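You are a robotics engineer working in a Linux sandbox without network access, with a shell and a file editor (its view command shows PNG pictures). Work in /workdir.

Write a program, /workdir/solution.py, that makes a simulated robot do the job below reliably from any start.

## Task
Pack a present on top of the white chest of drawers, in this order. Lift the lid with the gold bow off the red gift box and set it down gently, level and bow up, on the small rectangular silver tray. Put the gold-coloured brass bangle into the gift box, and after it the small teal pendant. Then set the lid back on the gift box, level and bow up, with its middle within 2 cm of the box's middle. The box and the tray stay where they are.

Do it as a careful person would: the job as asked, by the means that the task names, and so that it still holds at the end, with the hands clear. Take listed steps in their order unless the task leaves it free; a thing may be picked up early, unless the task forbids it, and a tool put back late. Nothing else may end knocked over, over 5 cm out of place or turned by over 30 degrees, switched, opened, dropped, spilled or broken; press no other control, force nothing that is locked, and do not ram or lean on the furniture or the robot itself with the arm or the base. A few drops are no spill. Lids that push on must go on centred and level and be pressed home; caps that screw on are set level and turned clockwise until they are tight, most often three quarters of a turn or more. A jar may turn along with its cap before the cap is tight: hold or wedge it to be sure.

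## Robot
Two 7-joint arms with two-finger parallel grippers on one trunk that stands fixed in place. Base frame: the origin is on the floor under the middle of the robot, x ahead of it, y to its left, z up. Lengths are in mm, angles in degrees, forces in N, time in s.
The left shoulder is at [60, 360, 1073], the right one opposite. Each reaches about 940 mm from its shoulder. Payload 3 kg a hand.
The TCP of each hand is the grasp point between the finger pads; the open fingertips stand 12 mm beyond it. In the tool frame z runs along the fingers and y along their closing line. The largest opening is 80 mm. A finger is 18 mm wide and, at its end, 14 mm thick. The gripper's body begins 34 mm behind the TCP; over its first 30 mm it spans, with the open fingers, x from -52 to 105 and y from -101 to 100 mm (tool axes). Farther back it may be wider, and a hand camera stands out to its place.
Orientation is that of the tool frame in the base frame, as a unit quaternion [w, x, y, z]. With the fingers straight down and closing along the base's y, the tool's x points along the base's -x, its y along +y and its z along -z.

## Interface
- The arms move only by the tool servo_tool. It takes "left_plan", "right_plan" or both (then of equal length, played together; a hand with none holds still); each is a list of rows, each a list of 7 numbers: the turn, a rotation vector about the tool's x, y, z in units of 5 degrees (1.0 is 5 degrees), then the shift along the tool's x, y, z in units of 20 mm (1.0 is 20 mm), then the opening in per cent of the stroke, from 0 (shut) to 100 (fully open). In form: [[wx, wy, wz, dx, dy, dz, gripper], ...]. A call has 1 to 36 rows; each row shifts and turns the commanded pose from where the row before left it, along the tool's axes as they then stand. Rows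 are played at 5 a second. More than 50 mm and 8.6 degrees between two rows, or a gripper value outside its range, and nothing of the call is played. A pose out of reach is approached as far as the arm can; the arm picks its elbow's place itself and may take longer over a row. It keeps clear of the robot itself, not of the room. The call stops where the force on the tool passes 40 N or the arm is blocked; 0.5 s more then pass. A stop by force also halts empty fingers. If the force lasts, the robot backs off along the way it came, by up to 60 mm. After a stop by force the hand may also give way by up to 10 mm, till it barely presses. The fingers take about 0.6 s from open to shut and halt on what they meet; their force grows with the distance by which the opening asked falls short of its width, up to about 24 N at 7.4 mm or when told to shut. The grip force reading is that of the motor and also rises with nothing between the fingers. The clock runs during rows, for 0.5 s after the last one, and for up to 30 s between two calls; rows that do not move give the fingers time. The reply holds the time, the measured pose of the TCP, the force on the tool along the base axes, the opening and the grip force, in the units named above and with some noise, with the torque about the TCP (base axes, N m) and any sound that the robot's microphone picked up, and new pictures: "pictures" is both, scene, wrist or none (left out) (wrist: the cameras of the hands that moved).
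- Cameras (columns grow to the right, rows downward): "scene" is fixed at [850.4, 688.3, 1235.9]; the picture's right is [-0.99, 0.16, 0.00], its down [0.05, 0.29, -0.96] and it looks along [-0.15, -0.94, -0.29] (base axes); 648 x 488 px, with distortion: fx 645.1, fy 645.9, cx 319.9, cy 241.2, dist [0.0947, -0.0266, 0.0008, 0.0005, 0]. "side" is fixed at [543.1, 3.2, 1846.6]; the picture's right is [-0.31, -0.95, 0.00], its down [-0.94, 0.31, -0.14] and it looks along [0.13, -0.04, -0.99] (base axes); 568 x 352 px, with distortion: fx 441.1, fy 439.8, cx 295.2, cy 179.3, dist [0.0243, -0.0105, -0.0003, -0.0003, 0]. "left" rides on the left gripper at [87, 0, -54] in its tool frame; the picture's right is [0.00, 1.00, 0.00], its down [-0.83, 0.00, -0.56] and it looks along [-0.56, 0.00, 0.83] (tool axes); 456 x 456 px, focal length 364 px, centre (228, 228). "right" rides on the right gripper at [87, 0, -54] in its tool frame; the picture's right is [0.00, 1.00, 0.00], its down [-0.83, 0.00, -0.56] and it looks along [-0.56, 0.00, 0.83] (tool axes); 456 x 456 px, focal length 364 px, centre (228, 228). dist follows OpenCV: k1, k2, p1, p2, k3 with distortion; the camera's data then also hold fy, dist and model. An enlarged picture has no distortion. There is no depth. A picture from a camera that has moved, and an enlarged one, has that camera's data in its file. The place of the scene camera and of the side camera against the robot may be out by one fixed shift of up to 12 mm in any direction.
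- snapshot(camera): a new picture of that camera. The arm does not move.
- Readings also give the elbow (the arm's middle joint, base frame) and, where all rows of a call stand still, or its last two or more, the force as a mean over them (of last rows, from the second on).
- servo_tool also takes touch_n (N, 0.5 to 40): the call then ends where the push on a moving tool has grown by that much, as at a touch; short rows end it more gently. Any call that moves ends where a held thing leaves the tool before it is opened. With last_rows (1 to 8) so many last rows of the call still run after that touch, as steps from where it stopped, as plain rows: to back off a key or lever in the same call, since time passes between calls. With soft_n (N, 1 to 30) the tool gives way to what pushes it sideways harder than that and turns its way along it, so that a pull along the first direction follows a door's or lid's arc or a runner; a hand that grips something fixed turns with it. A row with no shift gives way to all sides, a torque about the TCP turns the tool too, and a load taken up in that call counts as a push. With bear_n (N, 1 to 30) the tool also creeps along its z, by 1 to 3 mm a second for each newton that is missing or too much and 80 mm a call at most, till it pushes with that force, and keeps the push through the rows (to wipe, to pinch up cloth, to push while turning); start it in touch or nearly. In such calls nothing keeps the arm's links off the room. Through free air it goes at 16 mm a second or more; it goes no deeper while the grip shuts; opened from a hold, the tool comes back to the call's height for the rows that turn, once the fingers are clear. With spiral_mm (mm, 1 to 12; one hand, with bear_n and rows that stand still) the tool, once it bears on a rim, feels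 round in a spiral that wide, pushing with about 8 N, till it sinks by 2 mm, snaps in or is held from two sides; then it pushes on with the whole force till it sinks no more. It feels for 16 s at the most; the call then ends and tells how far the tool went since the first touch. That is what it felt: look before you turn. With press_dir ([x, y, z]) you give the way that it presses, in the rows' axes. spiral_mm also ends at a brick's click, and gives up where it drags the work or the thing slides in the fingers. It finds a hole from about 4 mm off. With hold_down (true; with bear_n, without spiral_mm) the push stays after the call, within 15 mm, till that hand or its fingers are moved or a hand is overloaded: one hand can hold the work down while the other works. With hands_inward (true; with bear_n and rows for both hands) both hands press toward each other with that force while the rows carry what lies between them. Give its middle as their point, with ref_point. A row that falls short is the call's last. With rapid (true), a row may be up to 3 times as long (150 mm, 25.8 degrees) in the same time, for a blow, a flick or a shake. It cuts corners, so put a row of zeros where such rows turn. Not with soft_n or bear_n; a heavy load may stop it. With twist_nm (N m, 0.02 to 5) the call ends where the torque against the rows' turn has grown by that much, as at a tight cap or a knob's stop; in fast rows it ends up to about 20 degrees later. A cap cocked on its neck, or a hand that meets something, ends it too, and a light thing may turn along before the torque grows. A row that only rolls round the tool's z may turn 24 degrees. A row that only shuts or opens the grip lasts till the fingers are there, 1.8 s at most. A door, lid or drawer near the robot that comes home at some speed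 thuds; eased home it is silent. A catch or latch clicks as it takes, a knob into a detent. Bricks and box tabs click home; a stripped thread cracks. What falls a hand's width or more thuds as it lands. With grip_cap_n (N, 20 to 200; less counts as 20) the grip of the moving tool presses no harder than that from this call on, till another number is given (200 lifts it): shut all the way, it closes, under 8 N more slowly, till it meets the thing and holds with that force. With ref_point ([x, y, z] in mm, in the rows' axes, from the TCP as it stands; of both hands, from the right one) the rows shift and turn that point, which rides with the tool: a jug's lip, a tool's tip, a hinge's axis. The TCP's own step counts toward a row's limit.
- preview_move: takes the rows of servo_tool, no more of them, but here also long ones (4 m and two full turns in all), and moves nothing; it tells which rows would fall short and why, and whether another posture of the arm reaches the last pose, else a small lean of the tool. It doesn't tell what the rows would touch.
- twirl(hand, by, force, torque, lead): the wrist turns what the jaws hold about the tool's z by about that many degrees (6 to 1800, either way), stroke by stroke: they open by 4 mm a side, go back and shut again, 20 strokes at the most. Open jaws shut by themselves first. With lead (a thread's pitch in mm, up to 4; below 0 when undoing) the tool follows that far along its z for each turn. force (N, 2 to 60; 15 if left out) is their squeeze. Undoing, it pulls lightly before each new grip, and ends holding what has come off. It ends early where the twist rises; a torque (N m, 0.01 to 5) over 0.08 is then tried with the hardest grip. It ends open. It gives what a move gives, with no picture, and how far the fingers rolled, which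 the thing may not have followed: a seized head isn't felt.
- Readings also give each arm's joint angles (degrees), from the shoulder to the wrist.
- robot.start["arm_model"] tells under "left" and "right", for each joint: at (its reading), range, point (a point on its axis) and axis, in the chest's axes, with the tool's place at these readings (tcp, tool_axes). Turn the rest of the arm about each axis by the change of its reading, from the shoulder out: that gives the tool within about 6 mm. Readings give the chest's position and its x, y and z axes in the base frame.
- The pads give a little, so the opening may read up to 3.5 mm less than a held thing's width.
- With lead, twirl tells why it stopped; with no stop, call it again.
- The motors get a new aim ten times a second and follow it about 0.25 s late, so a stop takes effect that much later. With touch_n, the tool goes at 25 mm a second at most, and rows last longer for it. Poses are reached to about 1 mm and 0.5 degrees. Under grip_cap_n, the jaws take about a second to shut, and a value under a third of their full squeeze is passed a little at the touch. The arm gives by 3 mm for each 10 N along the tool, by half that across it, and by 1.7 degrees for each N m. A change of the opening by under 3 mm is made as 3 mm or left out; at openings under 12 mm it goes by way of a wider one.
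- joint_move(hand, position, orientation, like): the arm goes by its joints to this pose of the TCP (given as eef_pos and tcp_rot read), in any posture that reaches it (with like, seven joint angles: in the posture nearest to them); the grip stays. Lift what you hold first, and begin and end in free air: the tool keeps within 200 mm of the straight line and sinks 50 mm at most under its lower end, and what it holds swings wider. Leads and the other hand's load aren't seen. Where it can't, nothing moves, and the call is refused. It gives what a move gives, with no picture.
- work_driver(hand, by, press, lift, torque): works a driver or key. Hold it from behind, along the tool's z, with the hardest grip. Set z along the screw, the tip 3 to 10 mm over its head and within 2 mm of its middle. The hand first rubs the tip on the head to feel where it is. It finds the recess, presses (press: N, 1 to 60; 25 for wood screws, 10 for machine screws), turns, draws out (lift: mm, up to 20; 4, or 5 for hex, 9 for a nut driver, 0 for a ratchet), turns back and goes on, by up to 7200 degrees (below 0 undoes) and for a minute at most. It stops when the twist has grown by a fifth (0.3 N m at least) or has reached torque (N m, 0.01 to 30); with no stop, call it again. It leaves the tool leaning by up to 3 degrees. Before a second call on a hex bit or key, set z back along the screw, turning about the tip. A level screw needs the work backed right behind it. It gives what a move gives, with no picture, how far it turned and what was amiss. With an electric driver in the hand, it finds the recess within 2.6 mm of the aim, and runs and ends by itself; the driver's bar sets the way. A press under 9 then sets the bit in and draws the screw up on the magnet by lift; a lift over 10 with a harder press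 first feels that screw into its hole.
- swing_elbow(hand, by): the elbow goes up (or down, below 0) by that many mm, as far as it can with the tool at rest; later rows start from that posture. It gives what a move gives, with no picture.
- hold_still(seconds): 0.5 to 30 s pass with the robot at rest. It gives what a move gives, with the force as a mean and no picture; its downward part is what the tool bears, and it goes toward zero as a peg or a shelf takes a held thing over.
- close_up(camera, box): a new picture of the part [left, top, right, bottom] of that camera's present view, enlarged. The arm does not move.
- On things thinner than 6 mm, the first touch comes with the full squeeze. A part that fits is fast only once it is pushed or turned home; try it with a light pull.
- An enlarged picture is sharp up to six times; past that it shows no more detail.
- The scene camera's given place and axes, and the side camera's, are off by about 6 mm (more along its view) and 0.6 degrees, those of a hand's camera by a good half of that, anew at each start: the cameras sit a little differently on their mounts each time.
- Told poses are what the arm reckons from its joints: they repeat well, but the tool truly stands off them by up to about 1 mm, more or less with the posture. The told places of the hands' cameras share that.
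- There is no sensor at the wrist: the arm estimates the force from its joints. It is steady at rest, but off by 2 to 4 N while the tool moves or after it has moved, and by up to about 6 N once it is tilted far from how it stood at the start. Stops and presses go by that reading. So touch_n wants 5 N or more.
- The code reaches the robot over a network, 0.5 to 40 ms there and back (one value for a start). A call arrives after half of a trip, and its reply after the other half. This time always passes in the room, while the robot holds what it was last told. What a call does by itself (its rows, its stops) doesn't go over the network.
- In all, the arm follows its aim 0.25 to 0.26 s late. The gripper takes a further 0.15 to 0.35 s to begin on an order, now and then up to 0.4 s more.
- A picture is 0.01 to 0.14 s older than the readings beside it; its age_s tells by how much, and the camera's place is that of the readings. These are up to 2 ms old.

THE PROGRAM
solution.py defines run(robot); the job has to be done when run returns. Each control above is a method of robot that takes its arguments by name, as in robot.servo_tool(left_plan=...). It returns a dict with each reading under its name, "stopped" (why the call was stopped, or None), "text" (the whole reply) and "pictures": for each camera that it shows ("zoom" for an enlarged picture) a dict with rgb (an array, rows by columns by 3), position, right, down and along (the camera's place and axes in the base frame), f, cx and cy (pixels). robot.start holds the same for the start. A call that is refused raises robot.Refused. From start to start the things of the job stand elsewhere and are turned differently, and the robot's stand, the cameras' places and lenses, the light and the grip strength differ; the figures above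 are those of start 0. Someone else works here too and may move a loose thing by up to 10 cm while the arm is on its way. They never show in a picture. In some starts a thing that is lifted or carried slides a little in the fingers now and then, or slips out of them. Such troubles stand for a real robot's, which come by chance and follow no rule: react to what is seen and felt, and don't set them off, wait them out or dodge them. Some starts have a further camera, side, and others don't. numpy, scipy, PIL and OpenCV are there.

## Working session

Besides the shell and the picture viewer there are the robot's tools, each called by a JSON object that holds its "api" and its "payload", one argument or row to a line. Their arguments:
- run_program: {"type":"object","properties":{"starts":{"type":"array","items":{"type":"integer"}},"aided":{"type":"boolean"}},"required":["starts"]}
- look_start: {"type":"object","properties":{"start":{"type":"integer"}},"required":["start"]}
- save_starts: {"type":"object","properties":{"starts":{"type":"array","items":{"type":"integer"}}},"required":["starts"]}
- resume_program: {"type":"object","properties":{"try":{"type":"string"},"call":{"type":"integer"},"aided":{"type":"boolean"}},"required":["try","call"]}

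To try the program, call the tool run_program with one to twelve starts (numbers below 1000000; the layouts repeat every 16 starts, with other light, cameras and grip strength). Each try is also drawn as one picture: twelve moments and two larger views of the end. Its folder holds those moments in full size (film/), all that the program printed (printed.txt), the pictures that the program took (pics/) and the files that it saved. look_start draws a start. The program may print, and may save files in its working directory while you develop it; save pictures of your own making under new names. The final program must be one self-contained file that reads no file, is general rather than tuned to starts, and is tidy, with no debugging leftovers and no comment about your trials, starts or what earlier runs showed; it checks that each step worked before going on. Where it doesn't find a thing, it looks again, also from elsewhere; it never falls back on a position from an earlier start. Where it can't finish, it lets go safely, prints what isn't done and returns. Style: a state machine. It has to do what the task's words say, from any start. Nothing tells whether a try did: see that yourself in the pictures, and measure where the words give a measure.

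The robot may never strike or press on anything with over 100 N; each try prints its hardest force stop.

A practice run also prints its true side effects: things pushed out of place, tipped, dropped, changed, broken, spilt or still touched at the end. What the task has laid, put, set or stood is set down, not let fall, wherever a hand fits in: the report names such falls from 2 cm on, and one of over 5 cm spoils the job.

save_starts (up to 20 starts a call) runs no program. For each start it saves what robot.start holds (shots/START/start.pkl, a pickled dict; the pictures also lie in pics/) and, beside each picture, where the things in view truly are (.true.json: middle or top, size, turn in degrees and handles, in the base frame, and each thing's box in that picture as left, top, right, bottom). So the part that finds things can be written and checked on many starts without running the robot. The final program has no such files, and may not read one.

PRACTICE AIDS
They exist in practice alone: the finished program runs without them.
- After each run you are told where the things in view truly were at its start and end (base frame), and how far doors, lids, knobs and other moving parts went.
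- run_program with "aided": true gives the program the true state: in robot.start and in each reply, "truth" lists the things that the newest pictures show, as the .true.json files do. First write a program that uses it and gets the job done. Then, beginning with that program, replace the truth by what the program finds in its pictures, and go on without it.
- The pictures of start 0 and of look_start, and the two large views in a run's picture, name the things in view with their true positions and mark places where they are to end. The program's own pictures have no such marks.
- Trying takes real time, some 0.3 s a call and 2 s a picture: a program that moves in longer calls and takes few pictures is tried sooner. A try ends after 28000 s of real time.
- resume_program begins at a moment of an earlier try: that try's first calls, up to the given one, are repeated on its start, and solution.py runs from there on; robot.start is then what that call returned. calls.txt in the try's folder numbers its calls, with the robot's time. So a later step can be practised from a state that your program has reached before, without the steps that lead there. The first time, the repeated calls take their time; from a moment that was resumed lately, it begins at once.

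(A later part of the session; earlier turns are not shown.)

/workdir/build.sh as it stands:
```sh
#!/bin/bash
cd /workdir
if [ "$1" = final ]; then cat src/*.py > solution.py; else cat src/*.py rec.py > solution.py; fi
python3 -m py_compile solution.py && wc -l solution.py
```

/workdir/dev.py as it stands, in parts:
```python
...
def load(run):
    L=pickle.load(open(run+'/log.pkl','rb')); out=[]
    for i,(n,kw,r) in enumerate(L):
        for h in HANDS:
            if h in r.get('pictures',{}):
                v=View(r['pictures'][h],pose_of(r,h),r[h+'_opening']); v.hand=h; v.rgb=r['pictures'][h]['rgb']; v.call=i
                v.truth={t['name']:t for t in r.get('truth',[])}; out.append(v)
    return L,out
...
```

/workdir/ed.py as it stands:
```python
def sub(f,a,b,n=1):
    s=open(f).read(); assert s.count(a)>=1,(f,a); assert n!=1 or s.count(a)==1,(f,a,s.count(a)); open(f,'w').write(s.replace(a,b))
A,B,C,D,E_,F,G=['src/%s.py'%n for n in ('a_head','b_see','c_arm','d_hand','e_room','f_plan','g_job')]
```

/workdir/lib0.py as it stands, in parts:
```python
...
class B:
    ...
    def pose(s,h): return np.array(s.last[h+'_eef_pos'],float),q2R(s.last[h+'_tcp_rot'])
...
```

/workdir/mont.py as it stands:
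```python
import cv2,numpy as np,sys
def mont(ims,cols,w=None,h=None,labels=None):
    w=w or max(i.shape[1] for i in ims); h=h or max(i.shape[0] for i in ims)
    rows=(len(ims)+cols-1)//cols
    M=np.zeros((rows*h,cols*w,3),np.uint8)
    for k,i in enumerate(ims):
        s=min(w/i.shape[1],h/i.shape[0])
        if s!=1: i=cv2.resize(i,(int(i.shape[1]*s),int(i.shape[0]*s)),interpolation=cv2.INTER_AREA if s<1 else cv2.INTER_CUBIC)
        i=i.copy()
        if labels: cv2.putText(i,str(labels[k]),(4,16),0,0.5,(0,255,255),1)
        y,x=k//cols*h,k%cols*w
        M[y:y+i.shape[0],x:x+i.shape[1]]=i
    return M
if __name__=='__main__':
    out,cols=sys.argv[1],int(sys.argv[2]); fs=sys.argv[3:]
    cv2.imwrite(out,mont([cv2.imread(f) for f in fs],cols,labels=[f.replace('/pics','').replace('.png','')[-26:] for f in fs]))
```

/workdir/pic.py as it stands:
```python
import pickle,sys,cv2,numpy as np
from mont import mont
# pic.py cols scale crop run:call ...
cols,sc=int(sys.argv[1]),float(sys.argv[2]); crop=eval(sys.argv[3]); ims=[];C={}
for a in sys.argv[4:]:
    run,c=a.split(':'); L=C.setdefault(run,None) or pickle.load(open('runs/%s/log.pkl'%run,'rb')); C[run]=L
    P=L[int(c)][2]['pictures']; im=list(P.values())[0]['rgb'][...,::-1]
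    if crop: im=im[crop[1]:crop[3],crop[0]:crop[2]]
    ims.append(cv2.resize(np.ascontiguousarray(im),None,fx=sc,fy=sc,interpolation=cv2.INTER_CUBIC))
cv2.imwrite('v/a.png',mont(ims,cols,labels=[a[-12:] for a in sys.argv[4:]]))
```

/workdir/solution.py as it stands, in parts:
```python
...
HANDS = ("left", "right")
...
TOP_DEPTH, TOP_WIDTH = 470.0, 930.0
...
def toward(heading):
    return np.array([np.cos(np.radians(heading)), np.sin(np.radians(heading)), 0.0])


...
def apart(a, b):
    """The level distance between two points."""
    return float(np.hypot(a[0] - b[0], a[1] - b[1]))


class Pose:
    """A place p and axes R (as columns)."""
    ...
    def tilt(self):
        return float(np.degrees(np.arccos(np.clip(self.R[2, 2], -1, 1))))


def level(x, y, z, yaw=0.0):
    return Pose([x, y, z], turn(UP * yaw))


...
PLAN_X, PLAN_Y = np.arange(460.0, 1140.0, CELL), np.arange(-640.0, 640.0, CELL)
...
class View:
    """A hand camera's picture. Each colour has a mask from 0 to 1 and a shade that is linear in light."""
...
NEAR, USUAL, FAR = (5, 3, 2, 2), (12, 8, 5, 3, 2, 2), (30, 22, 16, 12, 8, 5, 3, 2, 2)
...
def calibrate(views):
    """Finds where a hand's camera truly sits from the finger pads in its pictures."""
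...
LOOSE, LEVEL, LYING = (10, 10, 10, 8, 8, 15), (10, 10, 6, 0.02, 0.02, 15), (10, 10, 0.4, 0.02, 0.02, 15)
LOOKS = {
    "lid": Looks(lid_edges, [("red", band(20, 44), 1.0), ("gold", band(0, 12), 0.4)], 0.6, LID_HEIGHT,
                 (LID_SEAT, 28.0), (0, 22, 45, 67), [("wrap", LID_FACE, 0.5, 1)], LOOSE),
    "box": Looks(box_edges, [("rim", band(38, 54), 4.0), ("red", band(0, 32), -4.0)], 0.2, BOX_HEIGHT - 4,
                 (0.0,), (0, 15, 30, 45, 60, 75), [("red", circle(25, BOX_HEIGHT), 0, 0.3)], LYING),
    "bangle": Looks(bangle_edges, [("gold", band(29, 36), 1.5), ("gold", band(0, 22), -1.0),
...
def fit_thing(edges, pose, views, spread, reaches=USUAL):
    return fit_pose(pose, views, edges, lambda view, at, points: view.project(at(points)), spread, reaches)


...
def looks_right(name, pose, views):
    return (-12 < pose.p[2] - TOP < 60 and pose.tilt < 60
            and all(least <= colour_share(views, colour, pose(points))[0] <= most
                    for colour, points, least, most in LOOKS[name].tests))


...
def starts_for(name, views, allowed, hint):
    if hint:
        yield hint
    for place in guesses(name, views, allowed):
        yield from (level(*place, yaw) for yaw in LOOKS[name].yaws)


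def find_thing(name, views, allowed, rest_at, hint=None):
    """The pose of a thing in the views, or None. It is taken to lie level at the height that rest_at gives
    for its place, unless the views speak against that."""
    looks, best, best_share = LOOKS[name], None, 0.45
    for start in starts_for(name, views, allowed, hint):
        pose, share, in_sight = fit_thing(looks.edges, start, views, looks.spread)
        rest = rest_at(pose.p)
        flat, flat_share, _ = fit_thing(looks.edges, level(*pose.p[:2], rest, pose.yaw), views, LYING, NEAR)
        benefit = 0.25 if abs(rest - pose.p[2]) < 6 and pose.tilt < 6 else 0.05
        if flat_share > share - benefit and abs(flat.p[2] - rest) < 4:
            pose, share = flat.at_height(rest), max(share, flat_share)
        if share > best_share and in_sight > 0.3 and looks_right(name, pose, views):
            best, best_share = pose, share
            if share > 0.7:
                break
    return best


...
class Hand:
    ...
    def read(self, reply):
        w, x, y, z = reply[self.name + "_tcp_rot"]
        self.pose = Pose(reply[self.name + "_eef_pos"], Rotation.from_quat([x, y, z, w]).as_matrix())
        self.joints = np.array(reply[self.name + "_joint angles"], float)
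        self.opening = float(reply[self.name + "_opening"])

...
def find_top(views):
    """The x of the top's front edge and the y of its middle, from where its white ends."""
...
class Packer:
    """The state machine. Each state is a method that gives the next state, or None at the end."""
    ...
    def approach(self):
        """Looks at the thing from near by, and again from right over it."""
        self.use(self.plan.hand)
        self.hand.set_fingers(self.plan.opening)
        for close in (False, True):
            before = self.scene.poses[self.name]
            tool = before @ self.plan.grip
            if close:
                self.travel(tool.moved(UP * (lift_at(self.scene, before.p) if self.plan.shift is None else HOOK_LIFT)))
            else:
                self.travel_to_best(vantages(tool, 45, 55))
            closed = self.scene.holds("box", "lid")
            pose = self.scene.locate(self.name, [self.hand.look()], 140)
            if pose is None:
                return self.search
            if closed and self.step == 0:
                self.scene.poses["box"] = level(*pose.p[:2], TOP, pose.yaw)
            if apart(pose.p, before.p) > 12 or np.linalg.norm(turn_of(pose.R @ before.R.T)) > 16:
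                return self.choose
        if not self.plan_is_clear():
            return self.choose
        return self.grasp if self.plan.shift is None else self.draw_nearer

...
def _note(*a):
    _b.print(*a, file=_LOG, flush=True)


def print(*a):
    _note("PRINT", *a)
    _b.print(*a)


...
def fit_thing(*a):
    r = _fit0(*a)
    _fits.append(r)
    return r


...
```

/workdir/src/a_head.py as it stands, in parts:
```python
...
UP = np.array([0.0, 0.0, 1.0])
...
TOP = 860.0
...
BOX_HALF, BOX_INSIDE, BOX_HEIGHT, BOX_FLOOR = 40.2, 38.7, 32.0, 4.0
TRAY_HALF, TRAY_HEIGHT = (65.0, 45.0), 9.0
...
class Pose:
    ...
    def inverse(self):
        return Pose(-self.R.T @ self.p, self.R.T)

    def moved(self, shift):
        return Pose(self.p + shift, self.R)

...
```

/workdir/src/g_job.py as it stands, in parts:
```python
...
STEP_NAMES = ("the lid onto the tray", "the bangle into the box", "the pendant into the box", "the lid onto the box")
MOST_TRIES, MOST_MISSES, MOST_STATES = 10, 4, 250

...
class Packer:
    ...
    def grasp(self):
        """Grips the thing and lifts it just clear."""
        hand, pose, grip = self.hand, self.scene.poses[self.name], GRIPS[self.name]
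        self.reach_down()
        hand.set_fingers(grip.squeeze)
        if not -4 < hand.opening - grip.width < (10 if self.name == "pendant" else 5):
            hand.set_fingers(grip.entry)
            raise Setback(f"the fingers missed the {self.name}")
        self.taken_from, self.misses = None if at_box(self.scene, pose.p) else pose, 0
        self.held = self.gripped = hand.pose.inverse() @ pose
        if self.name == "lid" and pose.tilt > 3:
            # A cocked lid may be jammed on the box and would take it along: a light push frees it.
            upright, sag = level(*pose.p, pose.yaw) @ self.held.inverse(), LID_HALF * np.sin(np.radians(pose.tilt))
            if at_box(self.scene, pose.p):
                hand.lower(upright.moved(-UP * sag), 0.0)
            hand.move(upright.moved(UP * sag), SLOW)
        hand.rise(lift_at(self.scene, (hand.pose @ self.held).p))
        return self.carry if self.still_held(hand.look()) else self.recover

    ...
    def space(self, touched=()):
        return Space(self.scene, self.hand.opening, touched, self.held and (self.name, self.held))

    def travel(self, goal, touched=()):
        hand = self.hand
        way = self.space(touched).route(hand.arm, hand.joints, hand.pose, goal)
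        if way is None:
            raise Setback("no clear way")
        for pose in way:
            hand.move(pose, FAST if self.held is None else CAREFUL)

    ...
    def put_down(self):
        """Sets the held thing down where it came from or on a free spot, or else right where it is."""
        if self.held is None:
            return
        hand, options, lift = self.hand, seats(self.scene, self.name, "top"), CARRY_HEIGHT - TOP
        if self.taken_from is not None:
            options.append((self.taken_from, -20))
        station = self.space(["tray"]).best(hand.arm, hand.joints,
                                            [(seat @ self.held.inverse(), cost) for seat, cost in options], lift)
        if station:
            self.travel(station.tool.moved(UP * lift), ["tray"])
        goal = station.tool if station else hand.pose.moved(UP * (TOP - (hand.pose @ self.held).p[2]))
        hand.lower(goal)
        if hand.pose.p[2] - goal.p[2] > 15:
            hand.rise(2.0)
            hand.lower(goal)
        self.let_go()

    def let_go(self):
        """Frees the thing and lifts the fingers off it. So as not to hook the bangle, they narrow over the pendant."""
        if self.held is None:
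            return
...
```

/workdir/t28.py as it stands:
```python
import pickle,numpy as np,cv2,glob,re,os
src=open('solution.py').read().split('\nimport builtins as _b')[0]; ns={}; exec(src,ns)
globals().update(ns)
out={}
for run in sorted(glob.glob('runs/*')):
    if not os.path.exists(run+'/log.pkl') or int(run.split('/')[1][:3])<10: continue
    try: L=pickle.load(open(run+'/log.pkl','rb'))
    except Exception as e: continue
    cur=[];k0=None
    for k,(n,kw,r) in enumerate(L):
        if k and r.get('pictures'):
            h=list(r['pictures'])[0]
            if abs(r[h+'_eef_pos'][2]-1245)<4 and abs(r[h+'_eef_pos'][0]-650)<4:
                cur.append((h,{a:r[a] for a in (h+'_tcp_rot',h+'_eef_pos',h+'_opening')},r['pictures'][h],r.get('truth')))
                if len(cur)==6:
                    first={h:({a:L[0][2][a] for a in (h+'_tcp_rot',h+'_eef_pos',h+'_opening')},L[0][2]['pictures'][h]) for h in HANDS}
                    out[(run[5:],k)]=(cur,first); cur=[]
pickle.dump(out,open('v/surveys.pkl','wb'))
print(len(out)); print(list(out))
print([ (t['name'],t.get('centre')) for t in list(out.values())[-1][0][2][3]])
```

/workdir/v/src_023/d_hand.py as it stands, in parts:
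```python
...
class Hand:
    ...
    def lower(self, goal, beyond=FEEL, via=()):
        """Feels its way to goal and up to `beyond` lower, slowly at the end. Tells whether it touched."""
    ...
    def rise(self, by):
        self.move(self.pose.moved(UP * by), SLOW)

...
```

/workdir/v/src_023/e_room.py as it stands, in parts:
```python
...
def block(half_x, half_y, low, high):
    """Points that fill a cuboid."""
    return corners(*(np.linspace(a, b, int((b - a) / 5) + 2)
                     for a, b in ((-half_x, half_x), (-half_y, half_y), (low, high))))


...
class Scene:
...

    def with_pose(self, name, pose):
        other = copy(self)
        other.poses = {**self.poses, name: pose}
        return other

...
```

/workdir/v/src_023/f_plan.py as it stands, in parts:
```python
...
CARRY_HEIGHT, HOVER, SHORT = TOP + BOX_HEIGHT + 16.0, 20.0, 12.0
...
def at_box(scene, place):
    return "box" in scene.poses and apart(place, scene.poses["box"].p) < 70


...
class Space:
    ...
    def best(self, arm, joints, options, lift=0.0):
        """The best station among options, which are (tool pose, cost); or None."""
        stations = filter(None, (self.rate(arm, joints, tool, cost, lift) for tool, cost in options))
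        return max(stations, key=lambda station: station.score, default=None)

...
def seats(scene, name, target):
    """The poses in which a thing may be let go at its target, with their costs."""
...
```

View /workdir/runs/024_start125/film.png

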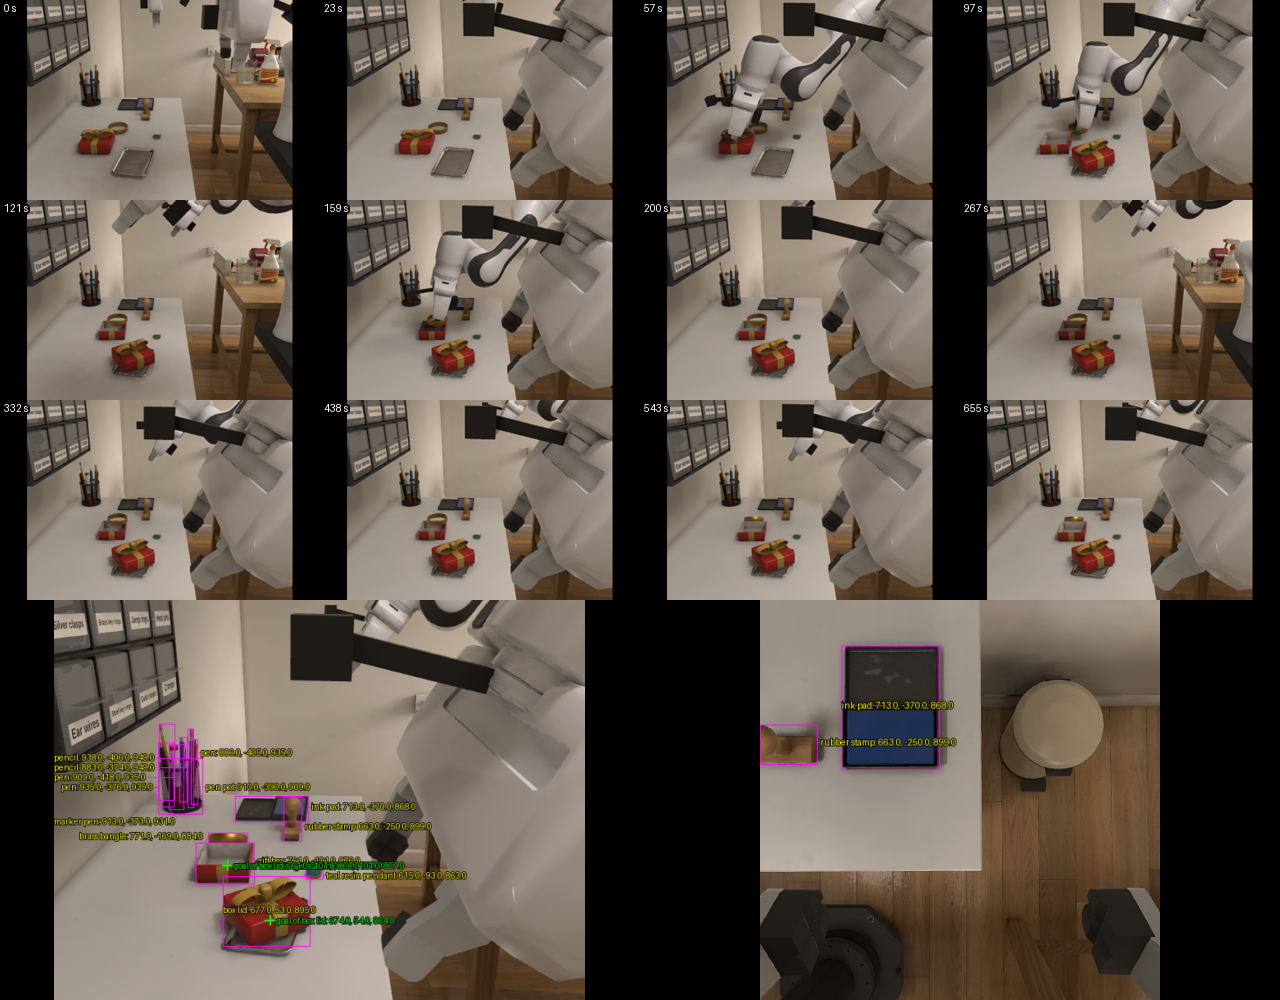

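```bash
cd /workdir && cat > e4.py <<'EOF'
from ed import *
sub(G,'''        """Sets the held thing down where it came from or on a free spot, or else right where it is."""
        if self.held is None:
            return
        hand, options, lift = self.hand, seats(self.scene, self.name, "top"), CARRY_HEIGHT - TOP
        if self.taken_from is not None:
            options.append((self.taken_from, -20))
        station = self.space(["tray"]).best(hand.arm, hand.joints,
                                            [(seat @ self.held.inverse(), cost) for seat, cost in options], lift)
        if station:
            self.travel(station.tool.moved(UP * lift), ["tray"])
        goal = station.tool if station else hand.pose.moved(UP * (TOP - (hand.pose @ self.held).p[2]))
        hand.lower(goal)
        if hand.pose.p[2] - goal.p[2] > 15:
            hand.rise(2.0)
            hand.lower(goal)
        self.let_go()
''','''        """Sets the held thing down where it came from or on a free spot, or else right where it is.
        If it meets something on the way down, another spot is tried."""
        if self.held is None:
            return
        hand, lift = self.hand, CARRY_HEIGHT - TOP
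        for spots_left in (3, 2, 1, 0):
            options = seats(self.scene, self.name, "top") + ([(self.taken_from, -20)] if self.taken_from else [])
            station = self.space(["tray"]).best(hand.arm, hand.joints,
                                                [(seat @ self.held.inverse(), cost) for seat, cost in options], lift)
            if station:
                self.travel(station.tool.moved(UP * lift), ["tray"])
            goal = station.tool if station else hand.pose.moved(UP * (TOP - (hand.pose @ self.held).p[2]))
            hand.lower(goal)
            if hand.pose.p[2] - goal.p[2] < 15 or not spots_left:
                break
            self.scene.note_obstacle((hand.pose @ self.held).p)
            self.taken_from = None
            hand.rise(max(lift - (hand.pose.p[2] - goal.p[2]), 5))
        self.let_go()
''')
sub(G,'''        self.taken_from, self.misses = None if at_box(self.scene, pose.p) else pose, 0
''','''        lies_free = pose.p[2] - TOP < TRAY_HEIGHT + 3 and pose.tilt < 3 and not at_box(self.scene, pose.p)
        self.taken_from, self.misses = pose if lies_free else None, 0
''')
sub(E_,'''    def with_pose(self, name, pose):''','''    def note_obstacle(self, place):
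        """Notes something that was felt under this place, as clutter that may be as big as the box."""
        self.clutter = np.vstack([self.clutter, block(55, 55, TOP, min(place[2], TOP + BOX_HEIGHT)) + [*place[:2], 0]])

    def with_pose(self, name, pose):''')
sub(G,'MOST_TRIES, MOST_MISSES, MOST_STATES = 10, 4, 250','MOST_TRIES, MOST_MISSES, MOST_STATES = 14, 4, 350')
EOF
python3 e4.py && ./build.sh; for s in 129 131; do echo == $s; grep -v "^      #" runs/024_start$s/trace.txt | cut -c1-75 | awk -v s=$s '(s==129&&/STATE check 0/)||(s==131&&/STATE check 2/){f=1} (s==129&&/STATE set_down 1/)||(s==131&&/STATE grasp 3/){exit} f'; done
```

```text
1709 solution.py
== 129
STATE check 0
    locate lid -> [647.7, 74.3, 869.0] yaw 23.5 tilt 0.0   nfit 2 [647.8, 7
STATE choose 0
    plan bangle None
    plan bangle right score -21 lean 39 head 7
    plan bangle right score -2 lean 35 head 15
STATE approach 1
    locate bangle -> [986.1, -264.1, 860.0] yaw 0.0 tilt 0.0   nfit 2 [985.
    locate bangle -> [957.8, -345.3, 860.0] yaw 0.0 tilt 0.0   nfit 4 [957.
STATE choose 1
    plan bangle None
    plan bangle right score 13 lean 30 head 0
    plan bangle None
PRINT No clear way to take the bangle
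STATE survey 1
    locate box -> None   nfit 38 [828.1, -69.3, 860.0] yaw 78.8 tilt 0.0 0.
    locate lid -> [648.0, 75.3, 873.3] yaw 23.5 tilt 6.1   nfit 2 [648.0, 7
    locate bangle -> [961.7, -341.9, 860.0] yaw 0.1 tilt 0.0   nfit 2 [960.
    locate pendant -> [624.7, -216.8, 860.0] yaw -105.6 tilt 0.0   nfit 2 [
STATE choose 1
    plan bangle None
    plan bangle right score 13 lean 30 head -15
    plan bangle None
STATE approach 1
    locate bangle -> [958.2, -344.5, 860.0] yaw 0.1 tilt 0.0   nfit 2 [958.
    locate bangle -> [958.1, -344.6, 860.0] yaw 0.1 tilt 0.0   nfit 2 [958.
STATE draw_nearer 1
STATE choose 1
    plan bangle right score 17 lean 30 head -15
STATE approach 1
    locate bangle -> [915.0, -304.6, 860.0] yaw 0.2 tilt 0.0   nfit 2 [914.
    locate bangle -> [914.6, -304.6, 860.0] yaw 0.1 tilt 0.0   nfit 2 [914.
STATE grasp 1
    still_held True held [-9.8 -0.  17.6]   nfit 2 [912.8, -304.1, 879.1] y
STATE carry 1
STATE set_aside 1
STATE survey 1
    locate box -> [911.5, -73.6, 860.0] yaw -0.4 tilt 0.0   nfit 38 [827.7,
    locate lid -> [647.8, 76.2, 872.7] yaw 23.4 tilt 8.6   nfit 2 [647.8, 7
    locate bangle -> [787.3, -39.8, 860.0] yaw -0.3 tilt 0.0   nfit 4 [786.
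    locate pendant -> [624.4, -216.8, 860.0] yaw -104.4 tilt 0.0   nfit 8 [
STATE choose 1
    plan bangle right score 9 lean 35 head -0
STATE approach 1
    locate bangle -> [784.5, -42.2, 860.0] yaw -0.3 tilt 0.0   nfit 2 [784.
    locate bangle -> [784.1, -42.2, 860.0] yaw -0.3 tilt 0.0   nfit 2 [784.
STATE grasp 1
    still_held True held [-10.9  -0.1  17.7]   nfit 2 [783.6, -41.6, 879.4]
STATE carry 1
    still_held True held [-10.4  -0.2  17.5]   nfit 2 [832.7, -80.9, 908.6]
    locate box -> [908.1, -75.2, 860.0] yaw -0.2 tilt 0.0   nfit 2 [908.1, 
== 131
STATE check 2
    locate box -> [863.5, -82.8, 860.0] yaw 3.7 tilt 0.0   nfit 2 [863.5, -
    locate bangle -> [867.9, -80.1, 864.0] yaw 11.0 tilt 0.0   nfit 2 [867.
    locate pendant -> [865.6, -80.5, 864.0] yaw 53.1 tilt 0.0   nfit 2 [865
    locate pendant -> [865.6, -80.5, 864.0] yaw 48.6 tilt 0.0   nfit 2 [865
STATE choose 2
    plan lid right score 32 lean 25 head 35
STATE approach 3
    locate lid -> [752.2, 64.9, 869.0] yaw 32.1 tilt 0.0   nfit 2 [752.1, 6
    locate lid -> [752.9, 62.5, 870.4] yaw 122.3 tilt 9.7   nfit 2 [752.9, 
STATE choose 3
    plan lid None
    plan lid right score 30 lean 25 head 4
    plan lid None
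PRINT No clear way to take the lid
STATE survey 3
    locate box -> [864.0, -80.8, 860.0] yaw 3.8 tilt 0.0   nfit 38 [782.4, 
    locate bangle -> [866.9, -79.5, 864.0] yaw 11.0 tilt 0.0   nfit 2 [868.
    locate pendant -> [864.6, -79.5, 864.0] yaw 51.6 tilt 0.0   nfit 2 [867
    locate lid -> [752.9, 66.1, 869.0] yaw -148.1 tilt 0.0   nfit 2 [752.6,
STATE choose 3
    plan lid right score 22 lean 25 head 35
STATE approach 3
    locate lid -> [752.1, 64.6, 869.0] yaw -148.0 tilt 0.0   nfit 2 [752.1,
    locate lid -> [752.0, 63.9, 869.0] yaw -147.6 tilt 0.0   nfit 26 [771.0
```

```bash
cd /workdir && grep -n -B2 "locate lid -> \[752" runs/024_start131/trace.txt | grep -E "PIC|locate" | cut -c1-200 | tail -12; python3 t28.py >/dev/null; cat > t33.py <<'EOF'
import pickle,numpy as np,cv2,sys,re
src=open('solution.py').read().split('\nimport builtins as _b')[0]; ns={}; exec(src,ns)
globals().update(ns)
S=pickle.load(open('v/surveys.pkl','rb'))
def mk(h,r,pic):
    w,x,y,z=r[h+'_tcp_rot']
    return View(pic,Pose(r[h+'_eef_pos'],Rotation.from_quat([x,y,z,w]).as_matrix()),r[h+'_opening'])
out={}
M={}
for key,(cur,first) in S.items():
    if key[0][:3] in ('015','016','022'): continue
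    if key[1]==19:
        if not any(k[0]==key[0] and k[1]!=19 for k in S): continue
        vs=[mk(*c[:3]) for c in cur]
        M[key[0]]={h:(lambda m:(m.p,m.R))(calibrate([mk(h,*first[h])]+vs[3*i:3*i+3])) for i,h in enumerate(HANDS)},find_top(vs)
        continue
    tr=[t for c in cur for t in (c[3] or []) if t['name']=='gift box']
    out[key]=(cur,M[key[0]][0],tr[0] if tr else None,M[key[0]][1])
pickle.dump(out,open('v/surveys2.pkl','wb')); print(len(out))
EOF
OMP_NUM_THREADS=1 python3 t33.py
```

```text
115:    locate lid -> [752.4, 65.9, 869.0] yaw 31.7 tilt 0.0   nfit 2 [751.9, 65.8, 866.8] yaw 31.4 tilt 2.5 0.86 1.00 | [752.4, 65.9, 868.7] yaw 31.7 tilt 0.0 0.80 1.00
209-      #138 r t=238 n=1 [714.4, 38.6, 973.8] op 37.7 F[1, -1, 0] q[28, 34, 3, 94, 0, 28, -185] PIC 
210:    locate lid -> [752.2, 64.9, 869.0] yaw 32.1 tilt 0.0   nfit 2 [752.1, 64.9, 868.1] yaw 32.1 tilt 0.4 0.75 1.00 | [752.2, 64.9, 868.3] yaw 32.1 tilt 0.0 0.76 1.00
213-      #141 r t=240 n=1 [751.4, 64.1, 938.8] op 37.7 F[1, 1, 0] q[30, 45, 2, 80, 1, 30, -185] PIC 
214:    locate lid -> [752.9, 62.5, 870.4] yaw 122.3 tilt 9.7   nfit 2 [752.9, 62.5, 870.4] yaw 32.9 tilt 9.7 0.82 0.61 | [752.2, 63.8, 869.0] yaw 32.0 tilt 0.0 0.54 0.69
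241-    locate bangle -> [866.9, -79.5, 864.0] yaw 11.0 tilt 0.0   nfit 2 [868.2, -79.1, 860.6] yaw 17.5 tilt 0.9 0.83 1.00 | [866.9, -79.5, 863.6] yaw 21.0 tilt 0.0 0.79 1.00
242-    locate pendant -> [864.6, -79.5, 864.0] yaw 51.6 tilt 0.0   nfit 2 [867.2, -79.2, 858.5] yaw 49.1 tilt 0.0 0.96 1.00 | [864.6, -79.5, 863.9] yaw 46.6 tilt 0.0 0.86 1.00
243:    locate lid -> [752.9, 66.1, 869.0] yaw -148.1 tilt 0.0   nfit 2 [752.6, 64.9, 866.7] yaw 121.6 tilt 3.5 0.86 1.00 | [752.9, 66.1, 868.7] yaw 121.9 tilt 0.0 0.77 1.00
249-      #163 r t=278 n=1 [714.8, 37.8, 972.3] op 37.7 F[1, 0, -1] q[47, 35, -19, 93, 22, 30, -198] PIC 
250:    locate lid -> [752.1, 64.6, 869.0] yaw -148.0 tilt 0.0   nfit 2 [752.1, 64.6, 868.1] yaw -148.0 tilt 0.1 0.76 1.00 | [752.1, 64.6, 868.3] yaw -148.0 tilt 0.0 0.76 1.00
253-      #166 r t=281 n=1 [750.8, 63.4, 939.3] op 37.7 F[2, 0, 0] q[44, 46, -16, 79, 22, 32, -196] PIC 
254:    locate lid -> [752.0, 63.9, 869.0] yaw -147.6 tilt 0.0   nfit 26 [771.0, 35.4, 865.7] yaw 54.9 tilt 0.9 0.00 0.72 | [768.6, 36.1, 860.0] yaw 54.6 tilt 0.0 0.00 0.86
49Traceback (most recent call last):
  File "/workdir/t28.py", line 20, in <module>
    print([ (t['name'],t.get('centre')) for t in list(out.values())[-1][0][2][3]])
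                                                 ~~~~~~~~~~~~~~~~~~~~~~~~~~~~^^^
TypeError: 'NoneType' object is not iterable
```

```bash
cd /workdir && python3 pic.py 3 1.0 None 024_start131:138 024_start131:141 024_start131:166; cat > t34.py <<'EOF'
import pickle,numpy as np,cv2,sys,time
src=open('solution.py').read().split('\nimport builtins as _b')[0]; ns={}; exec(src,ns)
globals().update(ns)
S=pickle.load(open('v/surveys2.pkl','rb'))
def mk(h,r,pic,m):
    w,x,y,z=r[h+'_tcp_rot']
    return View(pic,Pose(r[h+'_eef_pos'],Rotation.from_quat([x,y,z,w]).as_matrix()),r[h+'_opening'],Pose(*m))
for key,(cur,mounts,tr,(front,middle)) in list(S.items())[int(sys.argv[1])::2]:
    vs=[mk(*c[:3],mounts[c[0]]) for c in cur]
    on=np.outer((PLAN_X > front) & (PLAN_X < front + TOP_DEPTH),np.abs(PLAN_Y - middle) < TOP_WIDTH / 2).astype(np.float32)
    R=[]
    for st in starts_for('box',vs,on,None):
        p,sh,ins=fit_thing(box_edges,st,vs,LYING); f,fs,_=fit_thing(box_edges,level(*p.p[:2],TOP,p.yaw),vs,LYING,NEAR)
        R.append((max(sh,fs),f,looks_right('box',f,vs)))
    R.sort(key=lambda r:-r[0]); 
    if not R: print(key,'none'); continue
    o=[r for r in R if apart(r[1].p,R[0][1].p)>15]
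    print(key[0][:3],key[0][9:],key[1],'%.2f'%R[0][0],R[0][1].p[:2].round(),R[0][2],tr and tr['centre'][:2],'2nd %.2f %s'%(o[0][0],o[0][2]) if o else '',flush=True)
EOF
(OMP_NUM_THREADS=1 timeout 570 python3 t34.py 0 > v/o0.txt & OMP_NUM_THREADS=1 timeout 570 python3 t34.py 1 > v/o1.txt; wait); cat v/o0.txt v/o1.txt | sort
```

```text
010 28 151 0.58 [822. -28.] True [820.0, -26.0] 2nd 0.20 False
013 22 46 0.25 [808. -24.] False [807.0, -25.0] 2nd 0.12 True
013 22 73 0.25 [808. -24.] False [807.0, -25.0] 2nd 0.12 True
013 40 103 0.51 [990. -84.] True [992.0, -85.0] 2nd 0.23 False
013 40 119 0.56 [991. -84.] True [992.0, -85.0] 2nd 0.23 False
013 40 135 0.56 [990. -84.] True [992.0, -85.0] 2nd 0.22 False
013 40 87 0.56 [990. -85.] True [992.0, -85.0] 2nd 0.22 False
014 22 53 0.27 [813. -24.] False [809.0, -25.0] 2nd 0.13 False
014 41 61 0.27 [748.  26.] False [749.0, 30.0] 2nd 0.13 True
014 52 124 0.42 [601. -37.] True [600.0, -35.0] 2nd 0.21 False
014 52 163 0.42 [602. -36.] True [600.0, -35.0] 2nd 0.19 False
014 52 202 0.44 [602. -37.] True [600.0, -35.0] 2nd 0.17 False
014 52 241 0.42 [602. -37.] True [600.0, -35.0] 2nd 0.16 False
014 52 257 0.42 [600. -37.] True [600.0, -35.0] 2nd 0.16 False
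014 52 273 0.42 [600. -37.] True [600.0, -35.0] 2nd 0.18 False
014 52 289 0.44 [602. -37.] True [600.0, -35.0] 2nd 0.17 False
014 52 61 0.14 [801.  12.] False [800.0, 13.0] 2nd 0.13 True
017 65 185 0.53 [910. -76.] True [907.0, -78.0] 2nd 0.19 False
017 67 81 0.62 [850. -34.] True [849.0, -35.0] 2nd 0.23 False
017 78 117 0.59 [909.   1.] True [907.0, -1.0] 2nd 0.20 False
017 78 168 0.55 [909.   0.] True [907.0, -1.0] 2nd 0.19 False
017 78 245 0.60 [909.   0.] True [907.0, -1.0] 2nd 0.19 False
017 78 81 0.53 [909.   1.] True [907.0, -1.0] 2nd 0.18 False
020 65 136 0.49 [910. -77.] True [907.0, -77.0] 2nd 0.15 False
020 65 152 0.47 [910. -77.] True [907.0, -77.0] 2nd 0.19 False
021 101 80 0.61 [908. -27.] True [908.0, -25.0] 2nd 0.18 True
021 98 121 0.46 [915. -51.] True [912.0, -53.0] 2nd 0.19 False
021 98 157 0.48 [915. -51.] True [912.0, -53.0] 2nd 0.19 False
021 98 212 0.52 [915. -51.] True [912.0, -53.0] 2nd 0.19 False
021 98 249 0.49 [915. -52.] True [912.0, -53.0] 2nd 0.19 False
021 98 285 0.50 [916. -51.] True [912.0, -53.0] 2nd 0.19 False
021 98 84 0.47 [915. -51.] True [912.0, -53.0] 2nd 0.18 False
023 114 173 0.52 [841. -26.] True None 2nd 0.15 False
023 115 81 0.70 [749. -45.] True None 2nd 0.25 False
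023 119 134 0.49 [ 857. -125.] True None 2nd 0.16 False
024 121 160 0.48 [752.  27.] True None 2nd 0.20 False
024 124 63 0.64 [823. -25.] True None 2nd 0.17 False
024 125 122 0.18 [678.  47.] False None 2nd 0.14 True
024 125 161 0.17 [676.  49.] False None 2nd 0.14 True
024 125 200 0.16 [676.  48.] False None 2nd 0.14 True
024 125 239 0.19 [678.  47.] False None 2nd 0.14 True
024 125 278 0.15 [673.  52.] False None 2nd 0.14 True
024 125 316 0.18 [677.  46.] False None 2nd 0.14 True
024 125 363 0.19 [675.  50.] False None 2nd 0.14 True
024 125 83 0.16 [674.  50.] False None 2nd 0.13 True
024 129 120 0.53 [911. -74.] True None 2nd 0.17 False
024 129 70 0.45 [912. -75.] True None 2nd 0.14 False
024 131 159 0.51 [864. -81.] True None 2nd 0.26 False
024 131 82 0.50 [863. -81.] True None 2nd 0.24 False
```

View /workdir/v/a.png

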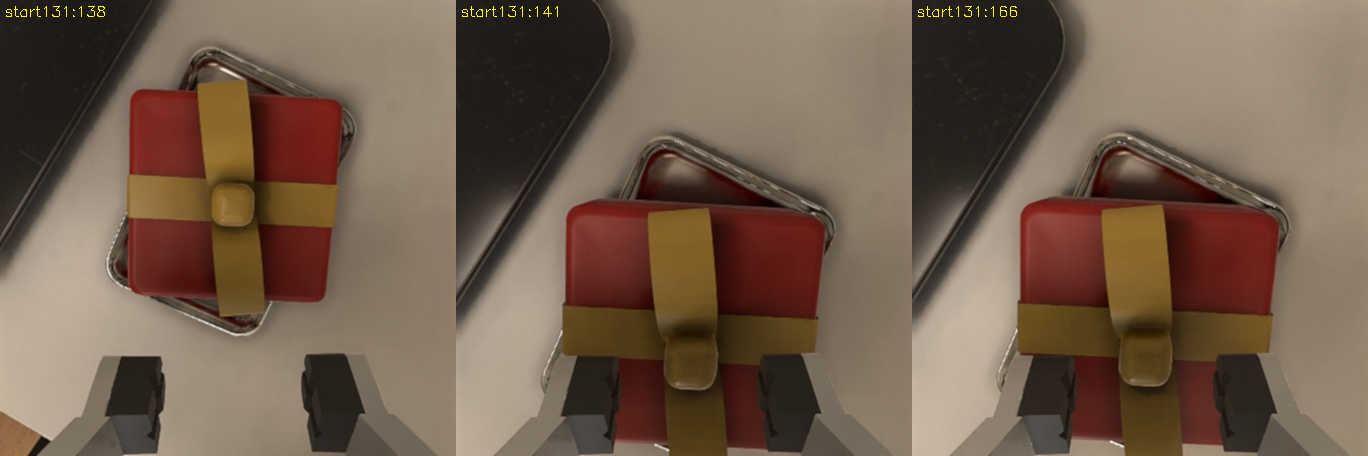

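```bash
cd /workdir && cat > e5.py <<'EOF'
from ed import *
sub(B,'''    looks, best, best_share = LOOKS[name], None, 0.45
''','''    looks, best, best_share = LOOKS[name], None, 0.45 if len(views) == 1 else 0.35
''')
sub(G,'''            if closed and self.step == 0:
''','''            if close and apart(pose.p, before.p) < 5 and abs(pose.tilt - before.tilt) > 4:
                # From right over it, too much of the thing is hidden to tell its tilt.
                pose = self.scene.poses[self.name] = before
            if closed and self.step == 0:
''')
EOF
python3 e5.py && cat > rec_spot.py <<'EOF'


_carry0, _done = Packer.carry, set()


def _carry(self):
    if self.step and self.step not in _done:
        _done.add(self.step)
        box = self.scene.poses["box"]
        way = toward(np.random.default_rng().uniform(90, 270))
        self.taken_from = level(*(box.p + {1: 38, 2: 36, 3: 45}[self.step] * way), self.taken_from.yaw if self.taken_from else 0)
        shift = np.array([60.0, 0, 0]) - 70 * way
        for name in ("box", "bangle", "pendant"):
            if name == "box" or (name != self.name and apart(self.scene.poses[name].p, box.p) < 40):
                self.scene.poses[name] = self.scene.poses[name].moved(shift)
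        _note("INJECT", self.taken_from)
        return self.set_aside
    return _carry0(self)


Packer.carry = _carry
EOF
./build.sh && cat rec_spot.py >> solution.py && python3 -m py_compile solution.py
```

```text
1712 solution.py
```

{"api": "run_program", "payload": {
  "starts": [125,116,121],
  "aided": true
}}

```text
start 125: the program ran to its end; ended at 323 s after 147 calls; force stops 0; side effects: none; picture: runs/025_start125/film.png
truly, at the start (base frame, mm): box lid middle [792.0, -25.0, 892.0], turned 180.0 degrees; silver tray top [674.0, 54.0, 864.0], turned 82.0 degrees; brass bangle middle [752.0, -139.0, 868.0], turned 161.0 degrees; gift box middle [792.0, -25.0, 876.0], turned 180.0 degrees; teal resin pendant middle [615.0, -93.0, 863.0], turned 138.0 degrees; bottom right small parts cabinet drawer middle [915.0, -146.0, 1160.0], slid to 0.0 (shut 0.0, open 125.0); middle right small parts cabinet drawer middle [915.0, -146.0, 1257.0], slid to 0.0 (shut 0.0, open 125.0); rubber stamp middle [663.0, -250.0, 899.0], turned -90.0 degrees; kitchen scale tare button middle [584.0, 275.0, 879.0], slid to -0.0 (shut 0.0, open 2.0); top right small parts cabinet drawer middle [915.0, -146.0, 1354.0], slid to 0.0 (shut 0.0, open 125.0); ink pad middle [713.0, -370.0, 868.0], turned -90.0 degrees; bottom third small parts cabinet drawer middle [915.0, -49.0, 1160.0], slid to 0.0 (shut 0.0, open 125.0); middle third small parts cabinet drawer middle [915.0, -49.0, 1257.0], slid to 0.0 (shut 0.0, open 125.0); pencil middle [883.0, -374.0, 949.0], turned -29.0 degrees; kitchen scale middle [670.0, 330.0, 869.0], turned -90.0 degrees; top third small parts cabinet drawer middle [915.0, -49.0, 1354.0], slid to 0.0 (shut 0.0, open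 125.0)
truly, at the end (base frame, mm): box lid middle [677.0, 53.0, 895.0], turned -146.0 degrees; silver tray top [674.0, 54.0, 864.0], turned 82.0 degrees; brass bangle middle [746.0, -162.0, 868.0], turned 160.0 degrees; gift box middle [755.0, -86.0, 876.0], turned 176.0 degrees; teal resin pendant middle [615.0, -93.0, 863.0], turned 138.0 degrees; kitchen scale middle [670.0, 330.0, 869.0], turned -90.0 degrees; kitchen scale tare button middle [584.0, 275.0, 879.0], slid to -0.0 (shut 0.0, open 2.0); ink pad middle [713.0, -370.0, 868.0], turned -90.0 degrees; rubber stamp middle [663.0, -250.0, 899.0], turned -90.0 degrees; pencil middle [883.0, -374.0, 949.0], turned -29.0 degrees; pen middle [886.0, -405.0, 935.0], turned 29.0 degrees; pen middle [909.0, -418.0, 935.0], turned 91.0 degrees; marker pen middle [913.0, -373.0, 931.0], turned 17.0 degrees; pencil middle [938.0, -406.0, 949.0], turned 150.0 degrees; pen pot middle [910.0, -390.0, 909.0], turned -90.0 degrees; pen middle [935.0, -376.0, 935.0], turned -152.0 degrees
truly, parts that move: bottom right small parts cabinet drawer slides from 0 (shut) to 125 (open) mm: 0 at the start, 0 to 0 on the way, 0 at the end; middle right small parts cabinet drawer slides from 0 (shut) to 125 (open) mm: 0 at the start, 0 to 0 on the way, 0 at the end; kitchen scale tare button slides from 0 (shut) to 2 (open) mm: -0 at the start, -0 to -0 on the way, -0 at the end; top right small parts cabinet drawer slides from 0 (shut) to 125 (open) mm: 0 at the start, 0 to 0 on the way, 0 at the end; bottom third small parts cabinet drawer slides from 0 (shut) to 125 (open) mm: 0 at the start, 0 to 0 on the way, 0 at the end; middle third small parts cabinet drawer slides from 0 (shut) to 125 (open) mm: 0 at the start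, 0 to 0 on the way, 0 at the end; top third small parts cabinet drawer slides from 0 (shut) to 125 (open) mm: 0 at the start, 0 to 0 on the way, 0 at the end; bottom left small parts cabinet drawer slides from 0 (shut) to 125 (open) mm: 0 at the start, 0 to 0 on the way, 0 at the end
No clear way to take the bangle
No clear way to take the bangle
No clear way to take the bangle
No clear way to take the bangle
Not done: the bangle into the box; the pendant into the box; the lid onto the box

start 116: the program ran to its end; ended at 426 s after 242 calls; force stops 0; side effects: none; picture: runs/025_start116/film.png
truly, at the start (base frame, mm): box lid middle [799.0, 13.0, 892.0], turned 180.0 degrees; silver tray top [669.0, 15.0, 864.0], turned 172.0 degrees; brass bangle middle [770.0, -165.0, 868.0], turned 148.0 degrees; gift box middle [799.0, 13.0, 876.0], turned 180.0 degrees; teal resin pendant middle [687.0, 123.0, 863.0], turned 5.0 degrees; kitchen scale tare button middle [634.0, 275.0, 879.0], slid to -0.0 (shut 0.0, open 2.0); rubber stamp middle [670.0, -212.0, 899.0], turned -90.0 degrees; kitchen scale middle [720.0, 330.0, 869.0], turned -90.0 degrees; ink pad middle [720.0, -332.0, 868.0], turned -90.0 degrees; silver display tray middle [669.0, 15.0, 864.0], turned 172.0 degrees
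truly, at the end (base frame, mm): box lid middle [799.0, 26.0, 892.0], turned 178.0 degrees; silver tray top [669.0, 15.0, 864.0], turned 172.0 degrees; brass bangle middle [798.0, 26.0, 872.0], turned -164.0 degrees; gift box middle [799.0, 26.0, 876.0], turned 178.0 degrees; teal resin pendant middle [793.0, 22.0, 867.0], turned 131.0 degrees; kitchen scale tare button middle [634.0, 275.0, 879.0], slid to -0.0 (shut 0.0, open 2.0); ink pad middle [720.0, -332.0, 868.0], turned -90.0 degrees; kitchen scale middle [720.0, 330.0, 869.0], turned -90.0 degrees; rubber stamp middle [670.0, -212.0, 899.0], turned -90.0 degrees
truly, parts that move: kitchen scale tare button slides from 0 (shut) to 2 (open) mm: -0 at the start, -0 to -0 on the way, -0 at the end; bottom left small parts cabinet drawer slides from 0 (shut) to 125 (open) mm: 0 at the start, 0 to 0 on the way, 0 at the end; middle left small parts cabinet drawer slides from 0 (shut) to 125 (open) mm: 0 at the start, 0 to 0 on the way, 0 at the end; bottom right small parts cabinet drawer slides from 0 (shut) to 125 (open) mm: 0 at the start, 0 to 0 on the way, 0 at the end; middle right small parts cabinet drawer slides from 0 (shut) to 125 (open) mm: 0 at the start, 0 to 0 on the way, 0 at the end; top right small parts cabinet drawer slides from 0 (shut) to 125 (open) mm: 0 at the start, 0 to 0 on the way, 0 at the end; middle second small parts cabinet drawer slides from 0 (shut) to 125 (open) mm: 0 at the start, 0 to 0 on the way, 0 at the end; bottom second small parts cabinet drawer slides from 0 (shut) to 125 (open) mm: 0 at the start, 0 to 0 on the way, 0 at the end
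The present is packed.

start 121: the program ran to its end; ended at 445 s after 254 calls; force stops 0; side effects: none; picture: runs/025_start121/film.png
truly, at the start (base frame, mm): box lid middle [749.0, 31.0, 892.0], turned 180.0 degrees; silver tray top [664.0, 163.0, 864.0], turned 8.0 degrees; brass bangle middle [931.0, -103.0, 868.0], turned -39.0 degrees; gift box middle [749.0, 31.0, 876.0], turned 180.0 degrees; teal resin pendant middle [616.0, 40.0, 863.0], turned 103.0 degrees; rubber stamp middle [620.0, -194.0, 899.0], turned -90.0 degrees; ink pad middle [670.0, -314.0, 868.0], turned -90.0 degrees; kitchen scale tare button middle [584.0, 275.0, 879.0], slid to -0.0 (shut 0.0, open 2.0); middle left small parts cabinet drawer middle [915.0, 145.0, 1257.0], slid to 0.0 (shut 0.0, open 125.0); bottom left small parts cabinet drawer middle [915.0, 145.0, 1160.0], slid to 0.0 (shut 0.0, open 125.0); kitchen scale middle [670.0, 330.0, 869.0], turned -90.0 degrees; bottom right small parts cabinet drawer middle [915.0, -146.0, 1160.0], slid to 0.0 (shut 0.0, open 125.0); silver display tray middle [664.0, 163.0, 864.0], turned 8.0 degrees; top left small parts cabinet drawer middle [915.0, 145.0, 1354.0], slid to 0.0 (shut 0.0, open 125.0); middle right small parts cabinet drawer middle [915.0, -146.0, 1257.0], slid to 0.0 (shut 0.0, open 125.0); pencil middle [883.0, -374.0, 949.0], turned -29.0 degrees
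truly, at the end (base frame, mm): box lid middle [748.0, 30.0, 892.0], turned -180.0 degrees; silver tray top [664.0, 163.0, 864.0], turned 8.0 degrees; brass bangle middle [748.0, 32.0, 872.0], turned -90.0 degrees; gift box middle [748.0, 30.0, 876.0], turned -179.0 degrees; teal resin pendant middle [742.0, 31.0, 867.0], turned 100.0 degrees; kitchen scale middle [670.0, 330.0, 869.0], turned -90.0 degrees; kitchen scale tare button middle [584.0, 275.0, 879.0], slid to -0.0 (shut 0.0, open 2.0); ink pad middle [670.0, -314.0, 868.0], turned -90.0 degrees; rubber stamp middle [620.0, -194.0, 899.0], turned -90.0 degrees; silver display tray middle [664.0, 163.0, 864.0], turned 8.0 degrees; pen pot middle [910.0, -390.0, 909.0], turned -90.0 degrees
truly, parts that move: kitchen scale tare button slides from 0 (shut) to 2 (open) mm: -0 at the start, -0 to -0 on the way, -0 at the end; middle left small parts cabinet drawer slides from 0 (shut) to 125 (open) mm: 0 at the start, 0 to 0 on the way, 0 at the end; bottom left small parts cabinet drawer slides from 0 (shut) to 125 (open) mm: 0 at the start, 0 to 0 on the way, 0 at the end; bottom right small parts cabinet drawer slides from 0 (shut) to 125 (open) mm: 0 at the start, 0 to 0 on the way, 0 at the end; top left small parts cabinet drawer slides from 0 (shut) to 125 (open) mm: 0 at the start, 0 to 0 on the way, 0 at the end; middle right small parts cabinet drawer slides from 0 (shut) to 125 (open) mm: 0 at the start, 0 to 0 on the way, 0 at the end; bottom third small parts cabinet drawer slides from 0 (shut) to 125 (open) mm: 0 at the start, 0 to 0 on the way, 0 at the end; middle second small parts cabinet drawer slides from 0 (shut) to 125 (open) mm: 0 at the start, 0 to 0 on the way, 0 at the end
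The present is packed.
```

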